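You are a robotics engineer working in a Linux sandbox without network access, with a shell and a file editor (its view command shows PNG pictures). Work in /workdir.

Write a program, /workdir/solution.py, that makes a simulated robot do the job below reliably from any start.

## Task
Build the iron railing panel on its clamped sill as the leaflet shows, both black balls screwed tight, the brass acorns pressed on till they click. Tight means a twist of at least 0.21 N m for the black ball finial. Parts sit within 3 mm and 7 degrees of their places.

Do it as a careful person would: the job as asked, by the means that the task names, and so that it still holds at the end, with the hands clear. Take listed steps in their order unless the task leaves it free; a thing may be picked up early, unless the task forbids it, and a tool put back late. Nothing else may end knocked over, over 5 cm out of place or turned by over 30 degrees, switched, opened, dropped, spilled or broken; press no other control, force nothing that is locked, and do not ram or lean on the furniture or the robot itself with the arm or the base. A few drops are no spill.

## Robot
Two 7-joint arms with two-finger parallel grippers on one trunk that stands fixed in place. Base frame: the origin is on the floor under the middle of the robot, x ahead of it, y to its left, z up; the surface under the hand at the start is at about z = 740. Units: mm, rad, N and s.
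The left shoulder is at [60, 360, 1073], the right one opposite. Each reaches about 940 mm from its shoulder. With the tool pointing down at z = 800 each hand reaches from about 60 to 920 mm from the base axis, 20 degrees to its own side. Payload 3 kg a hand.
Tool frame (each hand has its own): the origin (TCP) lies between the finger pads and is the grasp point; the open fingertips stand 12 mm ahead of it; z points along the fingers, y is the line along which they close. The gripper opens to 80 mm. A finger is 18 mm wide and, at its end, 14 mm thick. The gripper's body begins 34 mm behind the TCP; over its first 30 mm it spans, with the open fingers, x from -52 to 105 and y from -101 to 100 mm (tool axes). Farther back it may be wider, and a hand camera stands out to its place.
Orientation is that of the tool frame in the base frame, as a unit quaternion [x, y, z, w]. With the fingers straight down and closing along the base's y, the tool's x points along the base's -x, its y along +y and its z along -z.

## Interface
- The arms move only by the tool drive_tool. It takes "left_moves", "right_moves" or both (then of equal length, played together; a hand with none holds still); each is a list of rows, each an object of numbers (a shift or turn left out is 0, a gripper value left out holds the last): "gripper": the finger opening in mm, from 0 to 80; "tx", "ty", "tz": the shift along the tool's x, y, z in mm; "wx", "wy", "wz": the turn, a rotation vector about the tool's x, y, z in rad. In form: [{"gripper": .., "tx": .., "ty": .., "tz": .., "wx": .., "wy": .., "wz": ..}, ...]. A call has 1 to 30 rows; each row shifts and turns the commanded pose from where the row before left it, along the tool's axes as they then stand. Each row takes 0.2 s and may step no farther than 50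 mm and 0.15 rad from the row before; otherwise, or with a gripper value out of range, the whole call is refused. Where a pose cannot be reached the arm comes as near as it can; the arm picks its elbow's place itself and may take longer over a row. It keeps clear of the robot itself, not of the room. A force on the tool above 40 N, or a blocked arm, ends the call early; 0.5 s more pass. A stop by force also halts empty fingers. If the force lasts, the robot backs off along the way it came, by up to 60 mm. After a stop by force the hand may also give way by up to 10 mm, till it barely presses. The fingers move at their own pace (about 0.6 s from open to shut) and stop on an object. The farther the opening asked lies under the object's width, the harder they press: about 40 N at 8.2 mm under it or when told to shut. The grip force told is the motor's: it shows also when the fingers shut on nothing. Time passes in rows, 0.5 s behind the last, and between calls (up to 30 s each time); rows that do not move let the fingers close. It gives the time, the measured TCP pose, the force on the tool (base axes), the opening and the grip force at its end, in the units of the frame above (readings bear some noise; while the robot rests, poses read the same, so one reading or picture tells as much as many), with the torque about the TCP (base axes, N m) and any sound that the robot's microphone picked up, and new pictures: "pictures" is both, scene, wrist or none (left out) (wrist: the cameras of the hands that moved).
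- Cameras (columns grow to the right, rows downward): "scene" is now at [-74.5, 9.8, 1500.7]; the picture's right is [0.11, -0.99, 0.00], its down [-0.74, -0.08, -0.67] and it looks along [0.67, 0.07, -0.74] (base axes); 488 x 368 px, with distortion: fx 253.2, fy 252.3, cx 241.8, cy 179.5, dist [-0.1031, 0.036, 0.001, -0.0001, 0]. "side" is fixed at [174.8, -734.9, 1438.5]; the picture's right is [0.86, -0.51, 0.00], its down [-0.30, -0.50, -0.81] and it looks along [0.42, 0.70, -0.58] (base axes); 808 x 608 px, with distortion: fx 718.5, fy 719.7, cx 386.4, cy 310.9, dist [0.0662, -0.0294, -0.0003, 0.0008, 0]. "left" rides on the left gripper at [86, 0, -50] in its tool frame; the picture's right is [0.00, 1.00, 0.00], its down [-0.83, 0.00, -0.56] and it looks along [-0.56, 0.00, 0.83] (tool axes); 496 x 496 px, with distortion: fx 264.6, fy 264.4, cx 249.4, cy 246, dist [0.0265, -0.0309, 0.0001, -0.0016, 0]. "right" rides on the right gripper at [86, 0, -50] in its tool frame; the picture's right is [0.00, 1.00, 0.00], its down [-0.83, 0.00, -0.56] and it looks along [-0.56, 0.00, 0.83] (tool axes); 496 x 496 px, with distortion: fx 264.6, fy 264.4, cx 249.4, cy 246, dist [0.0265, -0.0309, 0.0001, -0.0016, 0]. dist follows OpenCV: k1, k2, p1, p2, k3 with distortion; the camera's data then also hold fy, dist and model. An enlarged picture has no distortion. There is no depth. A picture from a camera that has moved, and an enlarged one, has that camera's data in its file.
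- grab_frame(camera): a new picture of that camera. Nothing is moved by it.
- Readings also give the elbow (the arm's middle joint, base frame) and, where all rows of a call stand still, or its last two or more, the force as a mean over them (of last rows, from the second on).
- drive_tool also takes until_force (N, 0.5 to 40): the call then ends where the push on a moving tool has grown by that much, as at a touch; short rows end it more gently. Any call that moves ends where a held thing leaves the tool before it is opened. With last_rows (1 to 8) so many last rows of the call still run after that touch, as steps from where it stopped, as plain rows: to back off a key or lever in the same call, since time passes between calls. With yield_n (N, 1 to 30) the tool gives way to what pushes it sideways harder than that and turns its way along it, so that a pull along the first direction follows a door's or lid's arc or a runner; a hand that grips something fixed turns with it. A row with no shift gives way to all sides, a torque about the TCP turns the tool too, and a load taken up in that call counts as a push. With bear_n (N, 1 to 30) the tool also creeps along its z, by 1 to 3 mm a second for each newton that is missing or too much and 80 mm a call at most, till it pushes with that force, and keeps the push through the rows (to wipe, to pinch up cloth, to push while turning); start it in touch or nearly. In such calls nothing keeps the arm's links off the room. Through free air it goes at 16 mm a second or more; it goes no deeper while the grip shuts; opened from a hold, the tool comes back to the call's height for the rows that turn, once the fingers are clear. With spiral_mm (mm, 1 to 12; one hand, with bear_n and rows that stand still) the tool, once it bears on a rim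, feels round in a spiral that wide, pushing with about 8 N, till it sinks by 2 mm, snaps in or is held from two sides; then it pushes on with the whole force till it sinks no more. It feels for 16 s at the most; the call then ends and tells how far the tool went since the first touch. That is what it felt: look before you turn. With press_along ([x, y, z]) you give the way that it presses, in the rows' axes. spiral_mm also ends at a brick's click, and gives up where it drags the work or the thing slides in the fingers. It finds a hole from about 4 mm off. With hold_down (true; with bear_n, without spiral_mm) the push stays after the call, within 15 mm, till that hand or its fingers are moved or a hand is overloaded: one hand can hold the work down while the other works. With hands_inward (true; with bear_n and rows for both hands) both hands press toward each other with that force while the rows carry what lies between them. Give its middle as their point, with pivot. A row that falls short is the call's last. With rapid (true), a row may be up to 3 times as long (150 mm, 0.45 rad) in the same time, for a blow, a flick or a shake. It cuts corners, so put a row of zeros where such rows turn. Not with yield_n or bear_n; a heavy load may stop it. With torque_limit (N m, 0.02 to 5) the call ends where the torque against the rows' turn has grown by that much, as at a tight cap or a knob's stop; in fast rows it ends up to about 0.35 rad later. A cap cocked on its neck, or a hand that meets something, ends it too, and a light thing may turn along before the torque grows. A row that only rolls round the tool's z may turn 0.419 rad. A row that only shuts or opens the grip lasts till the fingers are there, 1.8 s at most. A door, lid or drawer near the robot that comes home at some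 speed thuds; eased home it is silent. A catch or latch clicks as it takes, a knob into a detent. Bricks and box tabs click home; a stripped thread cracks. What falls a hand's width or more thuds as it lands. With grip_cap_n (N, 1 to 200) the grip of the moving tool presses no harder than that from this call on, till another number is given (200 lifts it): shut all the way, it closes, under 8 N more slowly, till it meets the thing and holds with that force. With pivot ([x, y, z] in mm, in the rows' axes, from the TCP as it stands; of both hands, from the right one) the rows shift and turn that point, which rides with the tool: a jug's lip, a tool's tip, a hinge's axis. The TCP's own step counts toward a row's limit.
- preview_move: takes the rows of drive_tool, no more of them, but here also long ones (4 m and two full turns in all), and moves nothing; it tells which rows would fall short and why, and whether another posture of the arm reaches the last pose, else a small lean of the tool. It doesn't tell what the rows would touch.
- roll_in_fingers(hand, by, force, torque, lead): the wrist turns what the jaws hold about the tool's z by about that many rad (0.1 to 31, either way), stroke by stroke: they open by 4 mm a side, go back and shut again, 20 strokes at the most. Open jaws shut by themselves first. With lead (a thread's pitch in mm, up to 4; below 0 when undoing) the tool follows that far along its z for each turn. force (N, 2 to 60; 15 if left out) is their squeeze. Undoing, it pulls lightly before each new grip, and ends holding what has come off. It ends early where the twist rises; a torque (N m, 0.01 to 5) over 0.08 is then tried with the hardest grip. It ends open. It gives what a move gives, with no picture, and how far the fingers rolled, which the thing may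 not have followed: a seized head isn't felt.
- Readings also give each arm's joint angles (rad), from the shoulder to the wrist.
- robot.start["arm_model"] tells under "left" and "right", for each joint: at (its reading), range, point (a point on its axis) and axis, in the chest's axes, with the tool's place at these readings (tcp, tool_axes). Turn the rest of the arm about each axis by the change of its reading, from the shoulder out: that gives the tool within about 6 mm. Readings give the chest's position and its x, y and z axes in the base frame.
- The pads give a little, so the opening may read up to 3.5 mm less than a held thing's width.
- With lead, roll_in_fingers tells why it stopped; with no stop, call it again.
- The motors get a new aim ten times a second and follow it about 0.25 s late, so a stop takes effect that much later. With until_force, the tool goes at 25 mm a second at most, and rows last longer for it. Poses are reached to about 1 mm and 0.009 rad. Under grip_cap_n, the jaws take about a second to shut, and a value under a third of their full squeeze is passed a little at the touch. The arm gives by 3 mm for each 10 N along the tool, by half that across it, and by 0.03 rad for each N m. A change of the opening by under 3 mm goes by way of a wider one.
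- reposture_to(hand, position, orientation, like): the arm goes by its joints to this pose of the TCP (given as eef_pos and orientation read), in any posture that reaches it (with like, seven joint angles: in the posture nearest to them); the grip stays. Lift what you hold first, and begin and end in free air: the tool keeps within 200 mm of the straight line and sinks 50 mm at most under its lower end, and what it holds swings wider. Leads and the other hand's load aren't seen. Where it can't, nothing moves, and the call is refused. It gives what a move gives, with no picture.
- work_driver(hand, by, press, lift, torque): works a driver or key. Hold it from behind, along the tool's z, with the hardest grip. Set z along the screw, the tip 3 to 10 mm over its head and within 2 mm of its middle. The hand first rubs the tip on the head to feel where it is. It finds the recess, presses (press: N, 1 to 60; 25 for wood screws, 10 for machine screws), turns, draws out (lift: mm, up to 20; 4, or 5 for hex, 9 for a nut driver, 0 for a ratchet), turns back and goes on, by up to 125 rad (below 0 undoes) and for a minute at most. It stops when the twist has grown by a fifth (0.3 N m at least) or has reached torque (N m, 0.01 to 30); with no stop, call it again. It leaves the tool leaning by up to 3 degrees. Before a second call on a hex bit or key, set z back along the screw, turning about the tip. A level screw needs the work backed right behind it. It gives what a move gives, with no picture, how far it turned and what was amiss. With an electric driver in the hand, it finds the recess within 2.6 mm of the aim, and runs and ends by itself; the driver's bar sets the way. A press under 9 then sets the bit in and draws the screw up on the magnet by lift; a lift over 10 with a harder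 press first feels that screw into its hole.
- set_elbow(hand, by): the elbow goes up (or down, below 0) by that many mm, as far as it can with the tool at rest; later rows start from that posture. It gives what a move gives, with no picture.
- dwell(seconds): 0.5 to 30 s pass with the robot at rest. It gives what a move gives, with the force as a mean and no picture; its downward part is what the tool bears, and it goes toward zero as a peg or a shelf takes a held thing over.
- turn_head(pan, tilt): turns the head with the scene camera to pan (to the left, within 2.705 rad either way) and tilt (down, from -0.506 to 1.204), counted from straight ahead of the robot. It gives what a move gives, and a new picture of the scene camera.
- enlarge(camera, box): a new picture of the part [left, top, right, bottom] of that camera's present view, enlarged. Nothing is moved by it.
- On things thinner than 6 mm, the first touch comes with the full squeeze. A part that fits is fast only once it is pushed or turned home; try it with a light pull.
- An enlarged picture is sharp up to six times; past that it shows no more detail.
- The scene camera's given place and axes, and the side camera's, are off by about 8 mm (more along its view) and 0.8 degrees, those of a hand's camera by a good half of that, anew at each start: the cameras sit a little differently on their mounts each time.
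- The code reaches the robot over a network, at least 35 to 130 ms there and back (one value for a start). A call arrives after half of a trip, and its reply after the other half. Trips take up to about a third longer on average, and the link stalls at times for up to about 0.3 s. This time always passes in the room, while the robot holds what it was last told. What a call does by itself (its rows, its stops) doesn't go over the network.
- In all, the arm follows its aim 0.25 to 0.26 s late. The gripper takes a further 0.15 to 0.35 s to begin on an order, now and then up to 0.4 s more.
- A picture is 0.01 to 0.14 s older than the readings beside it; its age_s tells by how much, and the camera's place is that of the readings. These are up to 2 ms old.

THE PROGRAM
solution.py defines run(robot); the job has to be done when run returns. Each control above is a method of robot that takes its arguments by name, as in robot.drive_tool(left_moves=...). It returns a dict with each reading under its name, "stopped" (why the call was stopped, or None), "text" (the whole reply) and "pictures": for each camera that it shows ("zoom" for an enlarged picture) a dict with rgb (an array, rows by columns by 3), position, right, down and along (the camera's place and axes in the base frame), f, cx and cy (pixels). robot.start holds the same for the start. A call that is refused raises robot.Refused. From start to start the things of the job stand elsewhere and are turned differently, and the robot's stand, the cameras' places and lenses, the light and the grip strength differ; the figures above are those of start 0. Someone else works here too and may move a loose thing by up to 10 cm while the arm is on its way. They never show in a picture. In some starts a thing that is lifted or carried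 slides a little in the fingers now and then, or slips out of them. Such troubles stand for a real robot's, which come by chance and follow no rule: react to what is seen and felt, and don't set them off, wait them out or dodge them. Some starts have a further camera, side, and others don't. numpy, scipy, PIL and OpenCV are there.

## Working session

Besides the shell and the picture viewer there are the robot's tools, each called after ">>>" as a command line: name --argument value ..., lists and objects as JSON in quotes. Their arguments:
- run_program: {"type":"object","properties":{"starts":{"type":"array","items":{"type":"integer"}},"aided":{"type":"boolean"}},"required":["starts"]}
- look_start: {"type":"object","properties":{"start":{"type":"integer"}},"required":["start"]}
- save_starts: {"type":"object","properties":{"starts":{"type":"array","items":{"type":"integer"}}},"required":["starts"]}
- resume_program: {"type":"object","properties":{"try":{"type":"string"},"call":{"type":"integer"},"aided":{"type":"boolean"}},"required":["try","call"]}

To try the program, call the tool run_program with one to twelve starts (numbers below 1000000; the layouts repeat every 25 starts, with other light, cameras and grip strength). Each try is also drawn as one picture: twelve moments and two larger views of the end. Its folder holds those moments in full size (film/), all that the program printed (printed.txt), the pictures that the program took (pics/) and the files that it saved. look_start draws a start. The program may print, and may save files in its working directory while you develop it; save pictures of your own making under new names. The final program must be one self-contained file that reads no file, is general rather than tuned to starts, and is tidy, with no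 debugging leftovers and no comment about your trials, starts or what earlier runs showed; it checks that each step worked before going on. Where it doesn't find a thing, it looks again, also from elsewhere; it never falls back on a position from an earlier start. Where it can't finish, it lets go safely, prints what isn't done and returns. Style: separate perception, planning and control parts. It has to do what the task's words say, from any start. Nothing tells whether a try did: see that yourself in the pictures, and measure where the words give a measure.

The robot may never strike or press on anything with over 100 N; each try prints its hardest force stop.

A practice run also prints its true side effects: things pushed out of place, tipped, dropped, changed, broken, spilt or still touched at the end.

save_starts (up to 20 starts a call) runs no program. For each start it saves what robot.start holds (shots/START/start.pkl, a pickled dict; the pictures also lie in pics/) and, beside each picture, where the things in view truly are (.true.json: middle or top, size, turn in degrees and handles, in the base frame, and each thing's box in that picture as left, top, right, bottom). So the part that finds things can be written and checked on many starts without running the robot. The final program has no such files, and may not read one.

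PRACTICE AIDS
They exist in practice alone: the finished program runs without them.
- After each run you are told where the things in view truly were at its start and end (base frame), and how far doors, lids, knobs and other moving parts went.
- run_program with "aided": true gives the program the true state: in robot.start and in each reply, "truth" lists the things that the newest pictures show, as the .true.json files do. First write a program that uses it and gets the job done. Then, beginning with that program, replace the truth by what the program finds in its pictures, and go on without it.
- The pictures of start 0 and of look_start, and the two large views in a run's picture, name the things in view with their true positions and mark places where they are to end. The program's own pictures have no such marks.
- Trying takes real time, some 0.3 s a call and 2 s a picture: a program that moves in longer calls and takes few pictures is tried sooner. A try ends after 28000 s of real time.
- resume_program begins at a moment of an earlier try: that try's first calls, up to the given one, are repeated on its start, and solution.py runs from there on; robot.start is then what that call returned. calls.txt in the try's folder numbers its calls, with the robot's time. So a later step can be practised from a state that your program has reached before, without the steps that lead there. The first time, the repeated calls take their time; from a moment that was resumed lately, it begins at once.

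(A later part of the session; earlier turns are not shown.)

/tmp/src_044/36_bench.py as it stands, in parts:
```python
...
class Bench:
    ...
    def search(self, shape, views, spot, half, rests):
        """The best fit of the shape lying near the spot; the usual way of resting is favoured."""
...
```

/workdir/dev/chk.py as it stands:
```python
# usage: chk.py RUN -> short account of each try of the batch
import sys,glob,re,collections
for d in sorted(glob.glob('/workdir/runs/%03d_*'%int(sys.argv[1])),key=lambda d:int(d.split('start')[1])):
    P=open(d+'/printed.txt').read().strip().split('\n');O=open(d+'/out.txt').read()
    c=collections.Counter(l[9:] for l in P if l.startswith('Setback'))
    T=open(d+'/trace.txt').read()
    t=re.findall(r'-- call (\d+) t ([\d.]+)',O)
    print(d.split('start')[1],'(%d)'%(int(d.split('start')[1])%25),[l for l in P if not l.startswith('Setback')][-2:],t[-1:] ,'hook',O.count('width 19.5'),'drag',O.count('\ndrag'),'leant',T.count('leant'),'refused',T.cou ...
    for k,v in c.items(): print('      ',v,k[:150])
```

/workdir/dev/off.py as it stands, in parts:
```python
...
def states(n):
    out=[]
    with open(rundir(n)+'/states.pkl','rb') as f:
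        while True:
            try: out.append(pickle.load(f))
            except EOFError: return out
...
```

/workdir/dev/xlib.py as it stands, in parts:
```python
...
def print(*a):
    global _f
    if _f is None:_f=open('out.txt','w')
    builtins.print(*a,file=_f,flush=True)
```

>>> run_program --starts '[200,201,204,208,209,212,213,215,218,219,220,221]'

```text
start 200: the program ran to its end; ended at 1778 s after 912 calls; force stops 0; side effects: none; picture: runs/044_start200/film.png
truly, at the start (base frame, mm): twisted bar middle [655.0, 465.0, 835.0], turned -90.0 degrees; twisted bar middle [655.0, 405.0, 835.0], turned -90.0 degrees; twisted bar middle [655.0, 345.0, 835.0], turned -90.0 degrees; plain end post middle [555.0, 435.0, 834.0], turned -90.0 degrees; plain end post middle [555.0, 375.0, 834.0], turned -90.0 degrees; heart scroll middle [853.0, -306.0, 748.0], turned -61.0 degrees; heart scroll middle [435.0, -194.0, 748.0], turned -52.0 degrees; heart scroll middle [558.0, -127.0, 752.0], turned -127.0 degrees; heart scroll middle [798.0, -180.0, 748.0], turned 91.0 degrees; punched top rail middle [500.0, 105.0, 751.0], turned -105.0 degrees; black ball finial middle [479.0, 543.0, 759.0], turned 129.0 degrees; black ball finial middle [737.0, 218.0, 759.0], turned 40.0 degrees; brass acorn finial middle [631.0, -409.0, 761.0], turned -78.0 degrees; brass acorn finial middle [667.0, -33.0, 761.0], turned -64.0 degrees; brass acorn finial middle [745.0, -95.0, 761.0], turned 165.0 degrees
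truly, at the end (base frame, mm): twisted bar middle [615.0, 145.0, 836.0], turned -90.0 degrees; twisted bar middle [615.0, 70.0, 836.0], turned -180.0 degrees; twisted bar middle [615.0, -6.0, 836.0], turned -90.0 degrees; plain end post middle [615.0, 220.0, 835.0], turned -90.0 degrees; plain end post middle [614.0, -80.0, 835.0], turned -90.0 degrees; heart scroll middle [615.0, 107.0, 793.0], turned 90.0 degrees; heart scroll middle [615.0, -43.0, 793.0], turned 90.0 degrees; heart scroll middle [615.0, 32.0, 793.0], turned 90.0 degrees; heart scroll middle [615.0, 183.0, 793.0], turned 90.0 degrees; punched top rail middle [615.0, 71.0, 908.0], turned -90.0 degrees; black ball finial middle [615.0, 220.0, 931.0], turned 140.0 degrees; black ball finial middle [614.0, -80.0, 931.0], turned 1.0 degrees; brass acorn finial middle [615.0, 145.0, 934.0], turned -12.0 degrees; brass acorn finial middle [616.0, -6.0, 934.0], turned -177.0 degrees; brass acorn finial middle [615.0, 70.0, 934.0], turned 8.0 degrees
Setback: the bar has slipped in the left hand.
The panel is built.

start 201: the program ran to its end; ended at 2214 s after 1337 calls; force stops 0; side effects: rl acorn3 on the floor; picture: runs/044_start201/film.png
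truly, at the start (base frame, mm): twisted bar middle [605.0, 365.0, 835.0], turned -90.0 degrees; twisted bar middle [605.0, 305.0, 835.0], turned -90.0 degrees; twisted bar middle [605.0, 245.0, 835.0], turned -90.0 degrees; plain end post middle [505.0, 335.0, 834.0], turned -90.0 degrees; plain end post middle [505.0, 275.0, 834.0], turned -90.0 degrees; heart scroll middle [753.0, -276.0, 748.0], turned 120.0 degrees; heart scroll middle [520.0, -63.0, 753.0], turned -149.0 degrees; heart scroll middle [521.0, -180.0, 753.0], turned -24.0 degrees; heart scroll middle [632.0, -60.0, 750.0], turned -119.0 degrees; punched top rail middle [400.0, -69.0, 756.0], turned -97.0 degrees; black ball finial middle [482.0, 76.0, 759.0], turned 63.0 degrees; black ball finial middle [664.0, 307.0, 759.0], turned 161.0 degrees; brass acorn finial middle [474.0, -392.0, 761.0], turned 159.0 degrees; brass acorn finial middle [470.0, -284.0, 761.0], turned -86.0 degrees; brass acorn finial middle [384.0, -363.0, 761.0], turned 114.0 degrees; leaflet middle [817.0, 37.0, 873.0], turned -86.0 degrees
truly, at the end (base frame, mm): twisted bar middle [565.0, 44.0, 836.0], turned -90.0 degrees; twisted bar middle [565.0, -30.0, 836.0], turned -90.0 degrees; twisted bar middle [565.0, -105.0, 836.0], turned 180.0 degrees; plain end post middle [565.0, -180.0, 835.0], turned -91.0 degrees; plain end post middle [566.0, 119.0, 835.0], turned -90.0 degrees; heart scroll middle [565.0, -143.0, 793.0], turned 90.0 degrees; heart scroll middle [565.0, 7.0, 793.0], turned 90.0 degrees; heart scroll middle [565.0, -67.0, 793.0], turned 90.0 degrees; heart scroll middle [565.0, 83.0, 793.0], turned 90.0 degrees; punched top rail middle [566.0, -30.0, 908.0], turned -90.0 degrees; black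 ball finial middle [565.0, -180.0, 931.0], turned 91.0 degrees; black ball finial middle [566.0, 119.0, 931.0], turned 140.0 degrees; brass acorn finial middle [565.0, -30.0, 934.0], turned 2.0 degrees; brass acorn finial middle [565.0, -104.0, 934.0], turned 117.0 degrees; brass acorn finial middle [281.0, 31.0, 14.0], turned 150.0 degrees
Setback: the bar has slipped in the left hand.
Setback: the acorn has slipped in the left hand.
Setback: the next acorn had to be searched for.
Setback: the next acorn had to be searched for.
Setback: the next acorn had to be searched for.
Setback: the next acorn had to be searched for.
Setback: the next acorn had to be searched for.
Setback: the next acorn had to be searched for.
Setback: the next acorn had to be searched for.
Setback: the next acorn had to be searched for.
Setback: the next acorn had to be searched for.
Setback: the next acorn had to be searched for.
Not done: 1 x acorn not fitted.

start 204: the program ran to its end; ended at 1795 s after 952 calls; force stops 0; side effects: none; picture: runs/044_start204/film.png
truly, at the start (base frame, mm): twisted bar middle [605.0, 315.0, 835.0], turned -90.0 degrees; twisted bar middle [605.0, 255.0, 835.0], turned -90.0 degrees; twisted bar middle [605.0, 195.0, 835.0], turned -90.0 degrees; plain end post middle [505.0, 285.0, 834.0], turned -90.0 degrees; plain end post middle [505.0, 225.0, 834.0], turned -90.0 degrees; heart scroll middle [528.0, -223.0, 767.0], turned 68.0 degrees; heart scroll middle [471.0, -354.0, 748.0], turned -129.0 degrees; heart scroll middle [371.0, -271.0, 748.0], turned -177.0 degrees; heart scroll middle [683.0, -308.0, 748.0], turned 9.0 degrees; punched top rail middle [406.0, 2.0, 755.0], turned -94.0 degrees; black ball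 finial middle [645.0, 50.0, 759.0], turned -9.0 degrees; black ball finial middle [404.0, 333.0, 759.0], turned 57.0 degrees; brass acorn finial middle [517.0, -28.0, 761.0], turned -33.0 degrees; brass acorn finial middle [432.0, -517.0, 761.0], turned -34.0 degrees; brass acorn finial middle [473.0, -449.0, 761.0], turned -5.0 degrees; leaflet middle [862.0, -161.0, 873.0], turned -91.0 degrees
truly, at the end (base frame, mm): twisted bar middle [565.0, -5.0, 836.0], turned -90.0 degrees; twisted bar middle [565.0, -80.0, 836.0], turned -90.0 degrees; twisted bar middle [565.0, -155.0, 836.0], turned -90.0 degrees; plain end post middle [565.0, -230.0, 835.0], turned -90.0 degrees; plain end post middle [564.0, 70.0, 835.0], turned -91.0 degrees; heart scroll middle [565.0, -43.0, 793.0], turned -90.0 degrees; heart scroll middle [565.0, 33.0, 793.0], turned -90.0 degrees; heart scroll middle [565.0, -192.0, 793.0], turned -90.0 degrees; heart scroll middle [565.0, -117.0, 793.0], turned -90.0 degrees; punched top rail middle [564.0, -80.0, 908.0], turned -90.0 degrees; black ball finial middle [564.0, 70.0, 931.0], turned -42.0 degrees; black ball finial middle [564.0, -231.0, 931.0], turned 4.0 degrees; brass acorn finial middle [565.0, -155.0, 934.0], turned -55.0 degrees; brass acorn finial middle [565.0, -5.0, 934.0], turned -126.0 degrees; brass acorn finial middle [566.0, -80.0, 934.0], turned -163.0 degrees
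Setback: the acorn is no longer where it was.
The panel is built.

start 208: the program ran to its end; ended at 1616 s after 854 calls; force stops 0; side effects: none; picture: runs/044_start208/film.png
truly, at the start (base frame, mm): twisted bar middle [605.0, 415.0, 835.0], turned -90.0 degrees; twisted bar middle [605.0, 355.0, 835.0], turned -90.0 degrees; twisted bar middle [605.0, 295.0, 835.0], turned -90.0 degrees; plain end post middle [505.0, 385.0, 834.0], turned -90.0 degrees; plain end post middle [505.0, 325.0, 834.0], turned -90.0 degrees; heart scroll middle [730.0, -400.0, 748.0], turned -60.0 degrees; heart scroll middle [574.0, -435.0, 757.0], turned -110.0 degrees; heart scroll middle [629.0, 19.0, 750.0], turned -47.0 degrees; heart scroll middle [408.0, -397.0, 748.0], turned -178.0 degrees; punched top rail middle [441.0, -26.0, 756.0], turned -99.0 degrees; black ball finial middle [778.0, 303.0, 759.0], turned 111.0 degrees; black ball finial middle [390.0, 255.0, 759.0], turned 67.0 degrees; brass acorn finial middle [640.0, -117.0, 761.0], turned 70.0 degrees; brass acorn finial middle [425.0, -285.0, 761.0], turned -65.0 degrees; brass acorn finial middle [370.0, -115.0, 761.0], turned -83.0 degrees; leaflet middle [837.0, -62.0, 873.0], turned -77.0 degrees
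truly, at the end (base frame, mm): twisted bar middle [565.0, 20.0, 836.0], turned -90.0 degrees; twisted bar middle [565.0, 94.0, 836.0], turned -90.0 degrees; twisted bar middle [565.0, -56.0, 836.0], turned -90.0 degrees; plain end post middle [565.0, 170.0, 835.0], turned -92.0 degrees; plain end post middle [565.0, -130.0, 835.0], turned -91.0 degrees; heart scroll middle [565.0, 57.0, 793.0], turned 90.0 degrees; heart scroll middle [565.0, -92.0, 793.0], turned 90.0 degrees; heart scroll middle [565.0, -18.0, 793.0], turned 90.0 degrees; heart scroll middle [565.0, 132.0, 793.0], turned 90.0 degrees; punched top rail middle [566.0, 20.0, 908.0], turned -90.0 degrees; black ball finial middle [565.0, 170.0, 931.0], turned 93.0 degrees; black ball finial middle [565.0, -130.0, 931.0], turned 46.0 degrees; brass acorn finial middle [565.0, -56.0, 934.0], turned 48.0 degrees; brass acorn finial middle [565.0, 94.0, 934.0], turned -43.0 degrees; brass acorn finial middle [565.0, 20.0, 934.0], turned -105.0 degrees
The panel is built.

start 209: the program ran to its end; ended at 1752 s after 949 calls; force stops 0; side effects: none; picture: runs/044_start209/film.png
truly, at the start (base frame, mm): twisted bar middle [505.0, 365.0, 835.0], turned -90.0 degrees; twisted bar middle [505.0, 305.0, 835.0], turned -90.0 degrees; twisted bar middle [505.0, 245.0, 835.0], turned -90.0 degrees; plain end post middle [405.0, 335.0, 834.0], turned -90.0 degrees; plain end post middle [405.0, 275.0, 834.0], turned -90.0 degrees; heart scroll middle [513.0, -24.0, 752.0], turned 19.0 degrees; heart scroll middle [265.0, -238.0, 748.0], turned 92.0 degrees; heart scroll middle [471.0, -281.0, 765.0], turned 11.0 degrees; heart scroll middle [430.0, -199.0, 756.0], turned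 -12.0 degrees; punched top rail middle [322.0, 82.0, 756.0], turned -86.0 degrees; black ball finial middle [585.0, 168.0, 759.0], turned 10.0 degrees; black ball finial middle [677.0, 289.0, 759.0], turned -177.0 degrees; brass acorn finial middle [289.0, -457.0, 761.0], turned -174.0 degrees; brass acorn finial middle [340.0, -342.0, 761.0], turned 132.0 degrees; brass acorn finial middle [725.0, -296.0, 761.0], turned 115.0 degrees; leaflet middle [773.0, 8.0, 873.0], turned -89.0 degrees
truly, at the end (base frame, mm): twisted bar middle [465.0, -106.0, 836.0], turned -90.0 degrees; twisted bar middle [465.0, 45.0, 836.0], turned -90.0 degrees; twisted bar middle [465.0, -30.0, 836.0], turned -90.0 degrees; plain end post middle [465.0, 120.0, 835.0], turned -90.0 degrees; plain end post middle [465.0, -180.0, 835.0], turned -91.0 degrees; heart scroll middle [465.0, 8.0, 793.0], turned -90.0 degrees; heart scroll middle [465.0, -68.0, 793.0], turned 90.0 degrees; heart scroll middle [465.0, -143.0, 793.0], turned -90.0 degrees; heart scroll middle [465.0, 82.0, 793.0], turned -90.0 degrees; punched top rail middle [465.0, -31.0, 908.0], turned -90.0 degrees; black ball finial middle [465.0, -180.0, 931.0], turned 91.0 degrees; black ball finial middle [465.0, 120.0, 931.0], turned -176.0 degrees; brass acorn finial middle [465.0, 45.0, 934.0], turned 74.0 degrees; brass acorn finial middle [465.0, -106.0, 934.0], turned 109.0 degrees; brass acorn finial middle [465.0, -30.0, 934.0], turned 93.0 degrees
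The panel is built.

start 212: the program ran to its end; ended at 1625 s after 855 calls; force stops 0; side effects: none; picture: runs/044_start212/film.png
truly, at the start (base frame, mm): twisted bar middle [655.0, 465.0, 835.0], turned -90.0 degrees; twisted bar middle [655.0, 405.0, 835.0], turned -90.0 degrees; twisted bar middle [655.0, 345.0, 835.0], turned -90.0 degrees; plain end post middle [555.0, 435.0, 834.0], turned -90.0 degrees; plain end post middle [555.0, 375.0, 834.0], turned -90.0 degrees; heart scroll middle [796.0, -248.0, 748.0], turned 20.0 degrees; heart scroll middle [677.0, -24.0, 750.0], turned -99.0 degrees; heart scroll middle [483.0, -447.0, 748.0], turned -59.0 degrees; heart scroll middle [400.0, -121.0, 748.0], turned 94.0 degrees; punched top rail middle [477.0, 178.0, 756.0], turned -91.0 degrees; black ball finial middle [423.0, 212.0, 759.0], turned 135.0 degrees; black ball finial middle [690.0, 583.0, 759.0], turned 170.0 degrees; brass acorn finial middle [623.0, -429.0, 761.0], turned 46.0 degrees; brass acorn finial middle [741.0, -116.0, 761.0], turned -152.0 degrees; brass acorn finial middle [567.0, -422.0, 761.0], turned 86.0 degrees; leaflet middle [897.0, 128.0, 873.0], turned -83.0 degrees
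truly, at the end (base frame, mm): twisted bar middle [615.0, 145.0, 836.0], turned -90.0 degrees; twisted bar middle [615.0, 70.0, 836.0], turned -90.0 degrees; twisted bar middle [615.0, -5.0, 836.0], turned -90.0 degrees; plain end post middle [614.0, 220.0, 835.0], turned -90.0 degrees; plain end post middle [615.0, -80.0, 835.0], turned -91.0 degrees; heart scroll middle [615.0, 107.0, 793.0], turned 90.0 degrees; heart scroll middle [615.0, 183.0, 793.0], turned 90.0 degrees; heart scroll middle [615.0, 33.0, 793.0], turned 90.0 degrees; heart scroll middle [615.0, -43.0, 793.0], turned -90.0 degrees; punched top rail middle [614.0, 70.0, 908.0], turned -90.0 degrees; black ball finial middle [615.0, -80.0, 931.0], turned 93.0 degrees; black ball finial middle [614.0, 220.0, 931.0], turned -177.0 degrees; brass acorn finial middle [615.0, 145.0, 934.0], turned -112.0 degrees; brass acorn finial middle [615.0, -5.0, 934.0], turned 51.0 degrees; brass acorn finial middle [615.0, 70.0, 934.0], turned -71.0 degrees
The panel is built.

start 213: the program ran to its end; ended at 1745 s after 944 calls; force stops 0; side effects: none; picture: runs/044_start213/film.png
truly, at the start (base frame, mm): twisted bar middle [605.0, 315.0, 835.0], turned -90.0 degrees; twisted bar middle [605.0, 255.0, 835.0], turned -90.0 degrees; twisted bar middle [605.0, 195.0, 835.0], turned -90.0 degrees; plain end post middle [505.0, 285.0, 834.0], turned -90.0 degrees; plain end post middle [505.0, 225.0, 834.0], turned -90.0 degrees; heart scroll middle [393.0, -437.0, 748.0], turned -27.0 degrees; heart scroll middle [508.0, -200.0, 750.0], turned 6.0 degrees; heart scroll middle [490.0, -142.0, 754.0], turned 140.0 degrees; heart scroll middle [616.0, -176.0, 750.0],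 turned 178.0 degrees; punched top rail middle [432.0, -82.0, 756.0], turned -85.0 degrees; black ball finial middle [439.0, 226.0, 759.0], turned 100.0 degrees; black ball finial middle [393.0, 278.0, 759.0], turned 6.0 degrees; brass acorn finial middle [390.0, -333.0, 761.0], turned -152.0 degrees; brass acorn finial middle [694.0, -319.0, 761.0], turned -134.0 degrees; brass acorn finial middle [569.0, -557.0, 761.0], turned 20.0 degrees; leaflet middle [775.0, -37.0, 873.0], turned -94.0 degrees
truly, at the end (base frame, mm): twisted bar middle [565.0, -5.0, 836.0], turned -90.0 degrees; twisted bar middle [565.0, -81.0, 836.0], turned -90.0 degrees; twisted bar middle [565.0, -155.0, 836.0], turned -91.0 degrees; plain end post middle [564.0, -230.0, 835.0], turned -90.0 degrees; plain end post middle [565.0, 70.0, 835.0], turned -90.0 degrees; heart scroll middle [565.0, -43.0, 793.0], turned 90.0 degrees; heart scroll middle [565.0, -193.0, 793.0], turned 90.0 degrees; heart scroll middle [565.0, -117.0, 793.0], turned -90.0 degrees; heart scroll middle [565.0, 32.0, 793.0], turned 90.0 degrees; punched top rail middle [564.0, -80.0, 908.0], turned -90.0 degrees; black ball finial middle [564.0, -230.0, 931.0], turned 48.0 degrees; black ball finial middle [565.0, 70.0, 931.0], turned 2.0 degrees; brass acorn finial middle [565.0, -81.0, 934.0], turned -175.0 degrees; brass acorn finial middle [565.0, -156.0, 934.0], turned -135.0 degrees; brass acorn finial middle [565.0, -5.0, 934.0], turned 88.0 degrees
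Setback: the rail has slipped in the right hand.
The panel is built.

start 215: the program ran to its end; ended at 1932 s after 1028 calls; force stops 0; side effects: none; picture: runs/044_start215/film.png
truly, at the start (base frame, mm): twisted bar middle [555.0, 365.0, 835.0], turned -90.0 degrees; twisted bar middle [555.0, 305.0, 835.0], turned -90.0 degrees; twisted bar middle [555.0, 245.0, 835.0], turned -90.0 degrees; plain end post middle [455.0, 335.0, 834.0], turned -90.0 degrees; plain end post middle [455.0, 275.0, 834.0], turned -90.0 degrees; heart scroll middle [671.0, -186.0, 748.0], turned -179.0 degrees; heart scroll middle [433.0, -294.0, 748.0], turned 151.0 degrees; heart scroll middle [618.0, -32.0, 748.0], turned -19.0 degrees; heart scroll middle [499.0, -479.0, 749.0], turned 123.0 degrees; punched top rail middle [392.0, -28.0, 756.0], turned -91.0 degrees; black ball finial middle [353.0, 300.0, 759.0], turned -11.0 degrees; black ball finial middle [368.0, 426.0, 759.0], turned -1.0 degrees; brass acorn finial middle [624.0, -488.0, 761.0], turned -9.0 degrees; brass acorn finial middle [647.0, -300.0, 761.0], turned -64.0 degrees; brass acorn finial middle [340.0, -85.0, 761.0], turned 141.0 degrees; leaflet middle [833.0, 26.0, 873.0], turned -92.0 degrees
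truly, at the end (base frame, mm): twisted bar middle [515.0, 45.0, 836.0], turned -90.0 degrees; twisted bar middle [516.0, -105.0, 836.0], turned -90.0 degrees; twisted bar middle [515.0, -31.0, 836.0], turned -90.0 degrees; plain end post middle [516.0, 120.0, 835.0], turned -91.0 degrees; plain end post middle [516.0, -180.0, 835.0], turned -90.0 degrees; heart scroll middle [515.0, -143.0, 793.0], turned 90.0 degrees; heart scroll middle [515.0, 8.0, 793.0], turned 90.0 degrees; heart scroll middle [515.0, 83.0, 793.0], turned -90.0 degrees; heart scroll middle [515.0, -68.0, 793.0], turned -90.0 degrees; punched top rail middle [516.0, -30.0, 908.0], turned -90.0 degrees; black ball finial middle [516.0, -180.0, 931.0], turned 91.0 degrees; black ball finial middle [516.0, 120.0, 931.0], turned 91.0 degrees; brass acorn finial middle [515.0, 45.0, 934.0], turned -9.0 degrees; brass acorn finial middle [515.0, -31.0, 934.0], turned -83.0 degrees; brass acorn finial middle [516.0, -105.0, 934.0], turned 118.0 degrees
Setback: the scroll has slipped in the left hand.
Setback: the scroll has slipped in the right hand.
Setback: no free way for the left arm.
Setback: the acorn has slipped in the right hand.
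The panel is built.

start 218: the program ran to its end; ended at 1729 s after 931 calls; force stops 0; side effects: none; picture: runs/044_start218/film.png
truly, at the start (base frame, mm): twisted bar middle [605.0, 515.0, 835.0], turned -90.0 degrees; twisted bar middle [605.0, 455.0, 835.0], turned -90.0 degrees; twisted bar middle [605.0, 395.0, 835.0], turned -90.0 degrees; plain end post middle [505.0, 485.0, 834.0], turned -90.0 degrees; plain end post middle [505.0, 425.0, 834.0], turned -90.0 degrees; heart scroll middle [666.0, 1.0, 748.0], turned 16.0 degrees; heart scroll middle [732.0, -175.0, 748.0], turned -53.0 degrees; heart scroll middle [709.0, -362.0, 748.0], turned -53.0 degrees; heart scroll middle [485.0, -335.0, 748.0], turned 56.0 degrees; punched top rail middle [476.0, 162.0, 744.0], turned -85.0 degrees; black ball finial middle [634.0, 207.0, 759.0], turned 137.0 degrees; black ball finial middle [705.0, 434.0, 759.0], turned -152.0 degrees; brass acorn finial middle [387.0, -365.0, 761.0], turned 133.0 degrees; brass acorn finial middle [413.0, 93.0, 761.0], turned -171.0 degrees; brass acorn finial middle [475.0, -197.0, 761.0], turned -66.0 degrees; leaflet middle [875.0, 171.0, 873.0], turned -85.0 degrees
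truly, at the end (base frame, mm): twisted bar middle [565.0, 195.0, 836.0], turned -90.0 degrees; twisted bar middle [565.0, 120.0, 836.0], turned -91.0 degrees; twisted bar middle [565.0, 45.0, 836.0], turned -91.0 degrees; plain end post middle [565.0, 270.0, 835.0], turned -91.0 degrees; plain end post middle [565.0, -30.0, 835.0], turned -91.0 degrees; heart scroll middle [565.0, 7.0, 793.0], turned -90.0 degrees; heart scroll middle [565.0, 233.0, 793.0], turned 90.0 degrees; heart scroll middle [565.0, 83.0, 793.0], turned 90.0 degrees; heart scroll middle [565.0, 158.0, 793.0], turned 90.0 degrees; punched top rail middle [565.0, 120.0, 908.0], turned -90.0 degrees; black ball finial middle [565.0, -30.0, 931.0], turned 95.0 degrees; black ball finial middle [565.0, 270.0, 931.0], turned -132.0 degrees; brass acorn finial middle [565.0, 120.0, 934.0], turned 111.0 degrees; brass acorn finial middle [565.0, 45.0, 934.0], turned 166.0 degrees; brass acorn finial middle [565.0, 195.0, 934.0], turned -147.0 degrees
The panel is built.

start 219: the program ran to its end; ended at 2052 s after 1055 calls; force stops 0; side effects: none; picture: runs/044_start219/film.png
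truly, at the start (base frame, mm): twisted bar middle [605.0, 365.0, 835.0], turned -90.0 degrees; twisted bar middle [605.0, 305.0, 835.0], turned -90.0 degrees; twisted bar middle [605.0, 245.0, 835.0], turned -90.0 degrees; plain end post middle [505.0, 335.0, 834.0], turned -90.0 degrees; plain end post middle [505.0, 275.0, 834.0], turned -90.0 degrees; heart scroll middle [427.0, -470.0, 748.0], turned 22.0 degrees; heart scroll middle [765.0, -334.0, 748.0], turned -103.0 degrees; heart scroll middle [431.0, -423.0, 748.0], turned 50.0 degrees; heart scroll middle [730.0, -462.0, 748.0], turned 156.0 degrees; punched top rail middle [479.0, -117.0, 744.0], turned -93.0 degrees; black ball finial middle [631.0, 3.0, 759.0], turned 178.0 degrees; black ball finial middle [644.0, 447.0, 759.0], turned 142.0 degrees; brass acorn finial middle [657.0, -103.0, 761.0], turned -160.0 degrees; brass acorn finial middle [531.0, -502.0, 761.0], turned -103.0 degrees; brass acorn finial middle [695.0, -200.0, 761.0], turned 147.0 degrees; leaflet middle [849.0, -26.0, 873.0], turned -93.0 degrees
truly, at the end (base frame, mm): twisted bar middle [565.0, 45.0, 836.0], turned -90.0 degrees; twisted bar middle [565.0, -30.0, 836.0], turned -91.0 degrees; twisted bar middle [565.0, -106.0, 836.0], turned -90.0 degrees; plain end post middle [565.0, 120.0, 835.0], turned -91.0 degrees; plain end post middle [565.0, -180.0, 835.0], turned -90.0 degrees; heart scroll middle [565.0, 7.0, 793.0], turned 90.0 degrees; heart scroll middle [565.0, -142.0, 793.0], turned 90.0 degrees; heart scroll middle [565.0, -68.0, 793.0], turned 90.0 degrees; heart scroll middle [565.0, 83.0, 793.0], turned 90.0 degrees; punched top rail middle [565.0, -31.0, 908.0], turned -90.0 degrees; black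 ball finial middle [565.0, -180.0, 931.0], turned -134.0 degrees; black ball finial middle [565.0, 120.0, 931.0], turned 137.0 degrees; brass acorn finial middle [565.0, -30.0, 934.0], turned -18.0 degrees; brass acorn finial middle [565.0, 45.0, 934.0], turned -81.0 degrees; brass acorn finial middle [565.0, -106.0, 934.0], turned 126.0 degrees
Setback: the rail has slipped in the right hand.
Setback: the scroll cannot be put in as it is held.
Setback: the scroll has slipped in the right hand.
Setback: the acorn has slipped in the right hand.
Setback: the acorn has slipped in the right hand.
The panel is built.

start 220: the program ran to its end; ended at 1821 s after 961 calls; force stops 0; side effects: none; picture: runs/044_start220/film.png
truly, at the start (base frame, mm): twisted bar middle [605.0, 315.0, 835.0], turned -90.0 degrees; twisted bar middle [605.0, 255.0, 835.0], turned -90.0 degrees; twisted bar middle [605.0, 195.0, 835.0], turned -90.0 degrees; plain end post middle [505.0, 285.0, 834.0], turned -90.0 degrees; plain end post middle [505.0, 225.0, 834.0], turned -90.0 degrees; heart scroll middle [453.0, -419.0, 748.0], turned -87.0 degrees; heart scroll middle [364.0, -203.0, 748.0], turned 171.0 degrees; heart scroll middle [507.0, -197.0, 750.0], turned 34.0 degrees; heart scroll middle [765.0, -410.0, 748.0], turned -80.0 degrees; punched top rail middle [425.0, -80.0, 756.0], turned -90.0 degrees; black ball finial middle [355.0, 60.0, 759.0], turned -106.0 degrees; black ball finial middle [769.0, 281.0, 759.0], turned 48.0 degrees; brass acorn finial middle [632.0, -235.0, 761.0], turned 32.0 degrees; brass acorn finial middle [360.0, -507.0, 761.0], turned -39.0 degrees; brass acorn finial middle [400.0, -327.0, 761.0], turned 22.0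 degrees; leaflet middle [855.0, -41.0, 873.0], turned -86.0 degrees
truly, at the end (base frame, mm): twisted bar middle [565.0, -5.0, 836.0], turned -90.0 degrees; twisted bar middle [565.0, -80.0, 836.0], turned -90.0 degrees; twisted bar middle [565.0, -155.0, 836.0], turned -90.0 degrees; plain end post middle [565.0, -230.0, 835.0], turned -90.0 degrees; plain end post middle [565.0, 70.0, 835.0], turned -90.0 degrees; heart scroll middle [565.0, 33.0, 793.0], turned -90.0 degrees; heart scroll middle [565.0, -118.0, 793.0], turned -90.0 degrees; heart scroll middle [565.0, -42.0, 793.0], turned 90.0 degrees; heart scroll middle [565.0, -193.0, 793.0], turned -90.0 degrees; punched top rail middle [565.0, -81.0, 908.0], turned -90.0 degrees; black ball finial middle [565.0, -230.0, 931.0], turned -131.0 degrees; black ball finial middle [565.0, 70.0, 931.0], turned 5.0 degrees; brass acorn finial middle [565.0, -5.0, 934.0], turned -126.0 degrees; brass acorn finial middle [565.0, -80.0, 934.0], turned 28.0 degrees; brass acorn finial middle [565.0, -155.0, 934.0], turned 46.0 degrees
Setback: the scroll has slipped in the right hand.
Setback: the scroll has slipped in the right hand.
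The panel is built.

start 221: the program ran to its end; ended at 1779 s after 919 calls; force stops 0; side effects: none; picture: runs/044_start221/film.png
truly, at the start (base frame, mm): twisted bar middle [555.0, 465.0, 835.0], turned -90.0 degrees; twisted bar middle [555.0, 405.0, 835.0], turned -90.0 degrees; twisted bar middle [555.0, 345.0, 835.0], turned -90.0 degrees; plain end post middle [455.0, 435.0, 834.0], turned -90.0 degrees; plain end post middle [455.0, 375.0, 834.0], turned -90.0 degrees; heart scroll middle [570.0, 81.0, 750.0], turned 176.0 degrees; heart scroll middle [372.0, -228.0, 748.0], turned -23.0 degrees; heart scroll middle [555.0, -89.0, 755.0], turned 23.0 degrees; heart scroll middle [455.0, -26.0, 750.0], turned 4.0 degrees; punched top rail middle [386.0, 39.0, 756.0], turned -88.0 degrees; black ball finial middle [333.0, 296.0, 759.0], turned -125.0 degrees; black ball finial middle [431.0, 563.0, 759.0], turned 147.0 degrees; brass acorn finial middle [386.0, -398.0, 761.0], turned -123.0 degrees; brass acorn finial middle [337.0, -86.0, 761.0], turned 83.0 degrees; brass acorn finial middle [454.0, -168.0, 761.0], turned 163.0 degrees; leaflet middle [783.0, -23.0, 873.0], turned -103.0 degrees
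truly, at the end (base frame, mm): twisted bar middle [515.0, 145.0, 836.0], turned -90.0 degrees; twisted bar middle [515.0, 70.0, 836.0], turned -90.0 degrees; twisted bar middle [515.0, -5.0, 836.0], turned -90.0 degrees; plain end post middle [515.0, 220.0, 835.0], turned -91.0 degrees; plain end post middle [515.0, -80.0, 835.0], turned -91.0 degrees; heart scroll middle [515.0, 107.0, 793.0], turned -90.0 degrees; heart scroll middle [515.0, 183.0, 793.0], turned -90.0 degrees; heart scroll middle [515.0, -42.0, 793.0], turned 90.0 degrees; heart scroll middle [515.0, 32.0, 793.0], turned -90.0 degrees; punched top rail middle [515.0, 69.0, 908.0], turned -90.0 degrees; black ball finial middle [515.0, -80.0, 931.0], turned -86.0 degrees; black ball finial middle [515.0, 220.0, 931.0], turned 138.0 degrees; brass acorn finial middle [515.0, 145.0, 934.0], turned -123.0 degrees; brass acorn finial middle [515.0, 69.0, 934.0], turned 105.0 degrees; brass acorn finial middle [515.0, -5.0, 934.0], turned 141.0 degrees
The panel is built.
```

```bash
cd /workdir; python3 dev/chk.py 44 2>&1 | tail -30; N=$(grep -n "acorn has slipped" runs/044_start201/out.txt | head -1 | cut -d: -f1); sed -n "$((N-8)),$((N+4))p" runs/044_start201/out.txt | cut -c1-200; C=$(grep "acorn has slipped" runs/044_start201/out.txt | head -1 | awk '{print $NF}'); sed -n "$((C-8)),$((C+2))p" runs/044_start201/trace.txt | cut -c1-300
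```

```text
200 (0) ['The panel is built.'] [('912', '1777.6')] hook 0 drag 0 leant 0 refused 0 thud 0 Traceback 0
       1 the bar has slipped in the left hand.
201 (1) ['Not done: 1 x acorn not fitted.'] [('1337', '2214.2')] hook 1 drag 0 leant 0 refused 0 thud 3 Traceback 0
       1 the bar has slipped in the left hand.
       1 the acorn has slipped in the left hand.
       10 the next acorn had to be searched for.
204 (4) ['The panel is built.'] [('952', '1795.1')] hook 0 drag 0 leant 0 refused 0 thud 0 Traceback 0
       1 the acorn is no longer where it was.
208 (8) ['The panel is built.'] [('854', '1616.1')] hook 0 drag 0 leant 0 refused 0 thud 0 Traceback 0
209 (9) ['The panel is built.'] [('949', '1751.7')] hook 1 drag 0 leant 0 refused 29 thud 0 Traceback 0
212 (12) ['The panel is built.'] [('855', '1625.0')] hook 0 drag 0 leant 0 refused 0 thud 0 Traceback 0
213 (13) ['The panel is built.'] [('944', '1745.2')] hook 3 drag 0 leant 0 refused 0 thud 1 Traceback 0
       1 the rail has slipped in the right hand.
215 (15) ['The panel is built.'] [('1028', '1932.3')] hook 0 drag 0 leant 0 refused 7 thud 0 Traceback 0
       1 the scroll has slipped in the left hand.
       1 the scroll has slipped in the right hand.
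       1 no free way for the left arm.
       1 the acorn has slipped in the right hand.
218 (18) ['The panel is built.'] [('931', '1728.5')] hook 0 drag 0 leant 0 refused 0 thud 0 Traceback 0
219 (19) ['The panel is built.'] [('1055', '2051.8')] hook 0 drag 0 leant 0 refused 0 thud 1 Traceback 0
       1 the rail has slipped in the right hand.
       1 the scroll cannot be put in as it is held.
       1 the scroll has slipped in the right hand.
       2 the acorn has slipped in the right hand.
220 (20) ['The panel is built.'] [('961', '1821.2')] hook 0 drag 0 leant 0 refused 0 thud 1 Traceback 0
       2 the scroll has slipped in the right hand.
221 (21) ['The panel is built.'] [('919', '1778.5')] hook 1 drag 0 leant 0 refused 0 thud 0 Traceback 0
  pressed short 0.5 [-1.6 -0.8 17.6] ['heard: snap']
seated? acorn [162, 163] 1.00 0.90 [ 0.15 -0.1   0.27] lean 0.006
-- call 964 t 1778.2 real 2202 cpu 90
inspect acorn [164, 165] 1.00 0.92 [-180.43 -332.91   21.3 ] (0.25670628479787855, 0.0)
transfer acorn [-180.43 -332.91   21.3 ] -> seat [  0.   75.  171.8] left width 28 cost 1.39 leans 0.00 0.00
still there acorn 166 1.00 0.87 0.1
  above 0.6
grip acorn left short -0.2 gap 27.8 of 28.0 [ 0.8 -0.8  0.1] lean 0.00
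TROUBLE the acorn has slipped in the left hand 987 
-- call 987 t 1818.7 real 2223 cpu 91
  perch acorn [  0.   75.  171.8] 1.00 0.00
  perch acorn [  0.   75.  175.8] 1.00 0.01
  perch acorn [  0.   75.  179.8] 1.00 0.01
979 2216/0.8 None enlarge {'camera': 'left', 'box': [160, 183, 331, 354]} ['2.91 times; it has an f, cx and cy of its own']
980 2217/0.4 1806.6 drive_tool {'left_moves': [{'gripper': 42.0}]} [[384.2, -363.5, 823.7], [-0.9, -0.8, 0.3], 42.0, 0.1]
981 2217/0.3 1807.4 drive_tool {'left_moves': [{'tx': -0.017, 'ty': -0.026}]} [[384.2, -363.5, 823.7], [-0.8, 0.1, 0.2], 42.0, 0.1]
982 2218/1.1 1810.3 drive_tool {'left_moves': 12, 'until_force': 5.0} [[382.6, -362.7, 768.6], [0.2, 0.2, -0.2], 42.0, 0.0]
983 2218/0.4 1811.7 drive_tool {'left_moves': 4, 'until_force': 5.0} [[383.8, -362.6, 763.8], [0.4, -0.1, 0.3], 42.0, 0.1]
984 2219/0.8 1813.4 drive_tool {'left_moves': [{'gripper': 0.0}]} [[384.0, -362.5, 763.9], [0.8, -0.8, 0.1], 27.8, 23.8]
985 2221/1.5 1814.9 drive_tool {'left_moves': 5} [[384.9, -363.4, 823.2], [0.3, -0.5, -0.7], 27.8, 23.8]
986 2222/0.8 1816.3 reposture_to {'hand': 'left'} [[384.6, -364.1, 995.3], [0.0, -0.2, -1.5], 27.8, 24.0]
987 2223/1.3 1818.7 reposture_to {'hand': 'left'} ['heard: thud', 'stopped (left hand): the held thing left the tool; the commanded pose is now the measured one', [565.3, -87.1, 1009.3], [0.7, 3.7, 0.7], 0.2, 14.2]
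988 2224/0.8 1820.2 drive_tool {'left_moves': [{'gripper': 80.0}]} ['heard: thud, thud', [564.0, -92.4, 1008.7], [-0.5, -0.2, 0.7], 80.0, 0.1]
989 2225/1.5 1823.3 reposture_to {'hand': 'left'} [[330.3, 345.1, 1129.7], [-0.4, -0.4, -0.7], 80.0, 0.1]
```

```bash
cd /workdir; cat > dev/t74.py <<'E'
import glob,re,pickle,numpy as np
np.set_printoptions(precision=0,suppress=True)
for rd in sorted(glob.glob('runs/03[3-7]_*')+glob.glob('runs/04[14]_*')):
    try: out=open(rd+'/out.txt').read().split('\n');tr=open(rd+'/trace.txt').read().split('\n');d=pickle.load(open(rd+'/states.pkl','rb'))
    except Exception: continue
    o=d['things'][0][1][:3,3]
    for i,l in enumerate(out):
        m=re.match(r'TROUBLE the (\w+) has slipped in the (\w+) hand (\d+)',l)
        if not m: continue
        c=int(m[3]);t=tr[c-1]
        P=re.findall(r'\[\[?(-?[\d.]+), (-?[\d.]+), ([\d.]+)\], \[',t)
        gap=re.search(r'\], (-?[\d.]+), -?[\d.]+\]$',t)
        if not P or not gap or float(gap[1])>4: continue
        prev=re.findall(r'\[\[?(-?[\d.]+), (-?[\d.]+), ([\d.]+)\], \[',tr[c-2])
        f=[x for x in out[i:i+120] if x.startswith('  found? '+m[1])]
        f=np.array(re.search(r'\[(.*?)\]',f[0])[1].split(),float) if f else None
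        print(rd[5:],m[1],t.split()[3],'from',np.array(prev[0],float)-o if prev else None,'to',np.array(P[0],float)-o,'thud' if 'thud' in t+tr[c] else '','found',f)
E
python3 dev/t74.py
```

```text
034_start69 scroll drive_tool from [-110. -425.   64.] to [-111. -425.   38.]  found [-142. -417.    9.]
034_start99 acorn reposture_to from [  84. -170.   96.] to [ 160. -325.  131.]  found [ 148. -219.   21.]
034_start99 ball reposture_to from [139. 204. 247.] to [  -0. -150.  246.] thud found [104.  11.  19.]
035_start103 scroll reposture_to from [-59. -61. 136.] to [  5. -37. 137.]  found [-112.  -42.   22.]
035_start114 scroll reposture_to from [  23. -507.  129.] to [  23. -507.   63.] thud found [  34. -501.    8.]
035_start114 scroll reposture_to from [152. -64. 168.] to [147. -39. 173.]  found [188.  58.   7.]
035_start114 scroll drive_tool from [106. 171.  14.] to [105. 172.  86.]  found [113. 188.   8.]
035_start117 scroll reposture_to from [186. 295. 144.] to [176. 282. 136.]  found [180. 331.   9.]
035_start117 post reposture_to from [-60. 366. 215.] to [  -0. -151.  337.] thud found [  63. -169.    8.]
035_start597 ball reposture_to from [-115.  326.  112.] to [-115.  326.  112.]  found [-123.  277.   19.]
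035_start597 ball reposture_to from [-118.  380.   86.] to [-132.  499.  136.]  found [-110.  370.   11.]
036_start125 scroll reposture_to from [ 209. -390.  193.] to [ 119. -250.  165.] thud found [ 201. -297.    8.]
036_start127 ball reposture_to from [161. 175. 247.] to [  -0. -151.  247.] thud found [208.  63.  18.]
036_start128 acorn drive_tool from [  97. -331.   23.] to [  96. -330.   84.]  found [  98. -324.   21.]
036_start128 acorn reposture_to from [-150. -329.   83.] to [109.  81. 510.]  found [ -72. -289.   14.]
037_start157 bar reposture_to from [ 40. 276. 226.] to [ -1. -76. 275.] thud found [101.  98.   5.]
037_start163 scroll reposture_to from [ 147. -140.  339.] to [-10. 112. 334.] thud found [ 76. 110.  16.]
037_start163 rail drive_tool from [-133.   -2.   18.] to [-132.   -2.   93.]  found [-132.   -2.   15.]
037_start164 scroll reposture_to from [ 44. -18. 144.] to [ 18. -27. 145.] thud found [147.  30.   8.]
037_start164 rail reposture_to from [-171.   32.  219.] to [  0.   0. 221.] thud found [-83.   9.   4.]
037_start166 scroll reposture_to from [ -99. -273.   65.] to [ -99. -273.   65.]  found [-109. -279.    8.]
037_start166 post reposture_to from [-284. -364.  390.] to [  -0. -149.  335.] thud found [  48. -167.    8.]
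037_start166 acorn drive_tool from [ -89. -135.   22.] to [ -89. -136.  108.]  found [ -91. -138.   21.]
037_start166 acorn drive_tool from [110.  69.  23.] to [111.  69. 111.]  found [111.  76.  21.]
037_start168 rail reposture_to from [ -6. 500. 279.] to [ -5. 501. 161.]  found [  6. 502.   3.]
041_start155 scroll reposture_to from [-85. 425. 389.] to [ 100. -457.  237.] thud found [ 103. -498.    7.]
041_start155 scroll drive_tool from [ 235. -430.   17.] to [ 235. -430.   65.]  found [ 233. -401.    8.]
041_start177 scroll drive_tool from [-110. -376.   18.] to [-111. -377.   66.]  found [-110. -346.    8.]
041_start180 scroll drive_tool from [265. 323.  17.] to [266. 324.  66.]  found [247. 323.   8.]
041_start180 scroll drive_tool from [274. 310.  17.] to [275. 310.  66.]  found [257. 324.   8.]
041_start180 rail reposture_to from [-138.   24.   66.] to [-138.   24.  218.] thud found [-132.   20.   15.]
041_start180 acorn reposture_to from [ 114. -122.  260.] to [ 11.  65. 255.] thud found [87. -1. 21.]
041_start180 acorn drive_tool from [92. -4. 22.] to [92. -4. 70.]  found [95.  4. 21.]
041_start181 scroll reposture_to from [-63. -12.  76.] to [146. 291. 135.] thud found [143. 295.   7.]
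041_start182 ball drive_tool from [-84. 164.  27.] to [-82. 164. 134.]  found [-84. 163.  19.]
041_start185 scroll reposture_to from [  76. -141.   65.] to [ 100. -202.   64.]  found [  57. -152.   10.]
041_start185 ball reposture_to from [-47. 104.  75.] to [186. 225. 195.] thud found [175. 211.  19.]
041_start186 scroll drive_tool from [ -88. -452.   15.] to [ -87. -453.   64.]  found [ -78. -479.    9.]
041_start192 scroll drive_tool from [ 175. -449.   18.] to [ 176. -449.   65.]  found [ 161. -474.    9.]
041_start192 bar drive_tool from [ 41. 276. 156.] to [ 41. 274. 226.]  found [47. 32.  7.]
041_start192 bar reposture_to from [-135. -415.  390.] to [ -0.  -1. 336.] thud found [47. 32.  7.]
044_start201 acorn reposture_to from [-180. -334.  254.] to [  1. -57. 268.] thud found None
044_start213 rail reposture_to from [-132.   -2.  139.] to [-133.   -1.  220.] thud found [-131.   -5.   15.]
044_start215 scroll reposture_to from [128. 277. 158.] to [  9. 112. 143.]  found [-95. 143.  22.]
044_start215 scroll drive_tool from [ 157. -179.   15.] to [ 156. -178.   88.]  found [ 213. -209.    7.]
044_start215 acorn drive_tool from [ 133. -271.   22.] to [ 133. -271.   85.]  found [ 131. -269.   21.]
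044_start219 rail drive_tool from [-86. -86.  14.] to [-86. -87.  62.]  found [-85. -88.   3.]
044_start219 scroll reposture_to from [-108. -425.   65.] to [-108. -423.   64.]  found [-141. -426.    9.]
044_start219 acorn reposture_to from [  40. -253.  260.] to [ 12. -32. 255.] thud found [  45. -176.   21.]
044_start219 acorn drive_tool from [  60. -499.   22.] to [  60. -499.   82.]  found [  53. -528.   21.]
044_start220 scroll reposture_to from [ -71. -100.   65.] to [-116. -456.  125.]  found [-173. -380.    9.]
044_start220 scroll reposture_to from [ -90. -441.  194.] to [   5. -313.  229.] thud found [  -9. -482.    7.]
```

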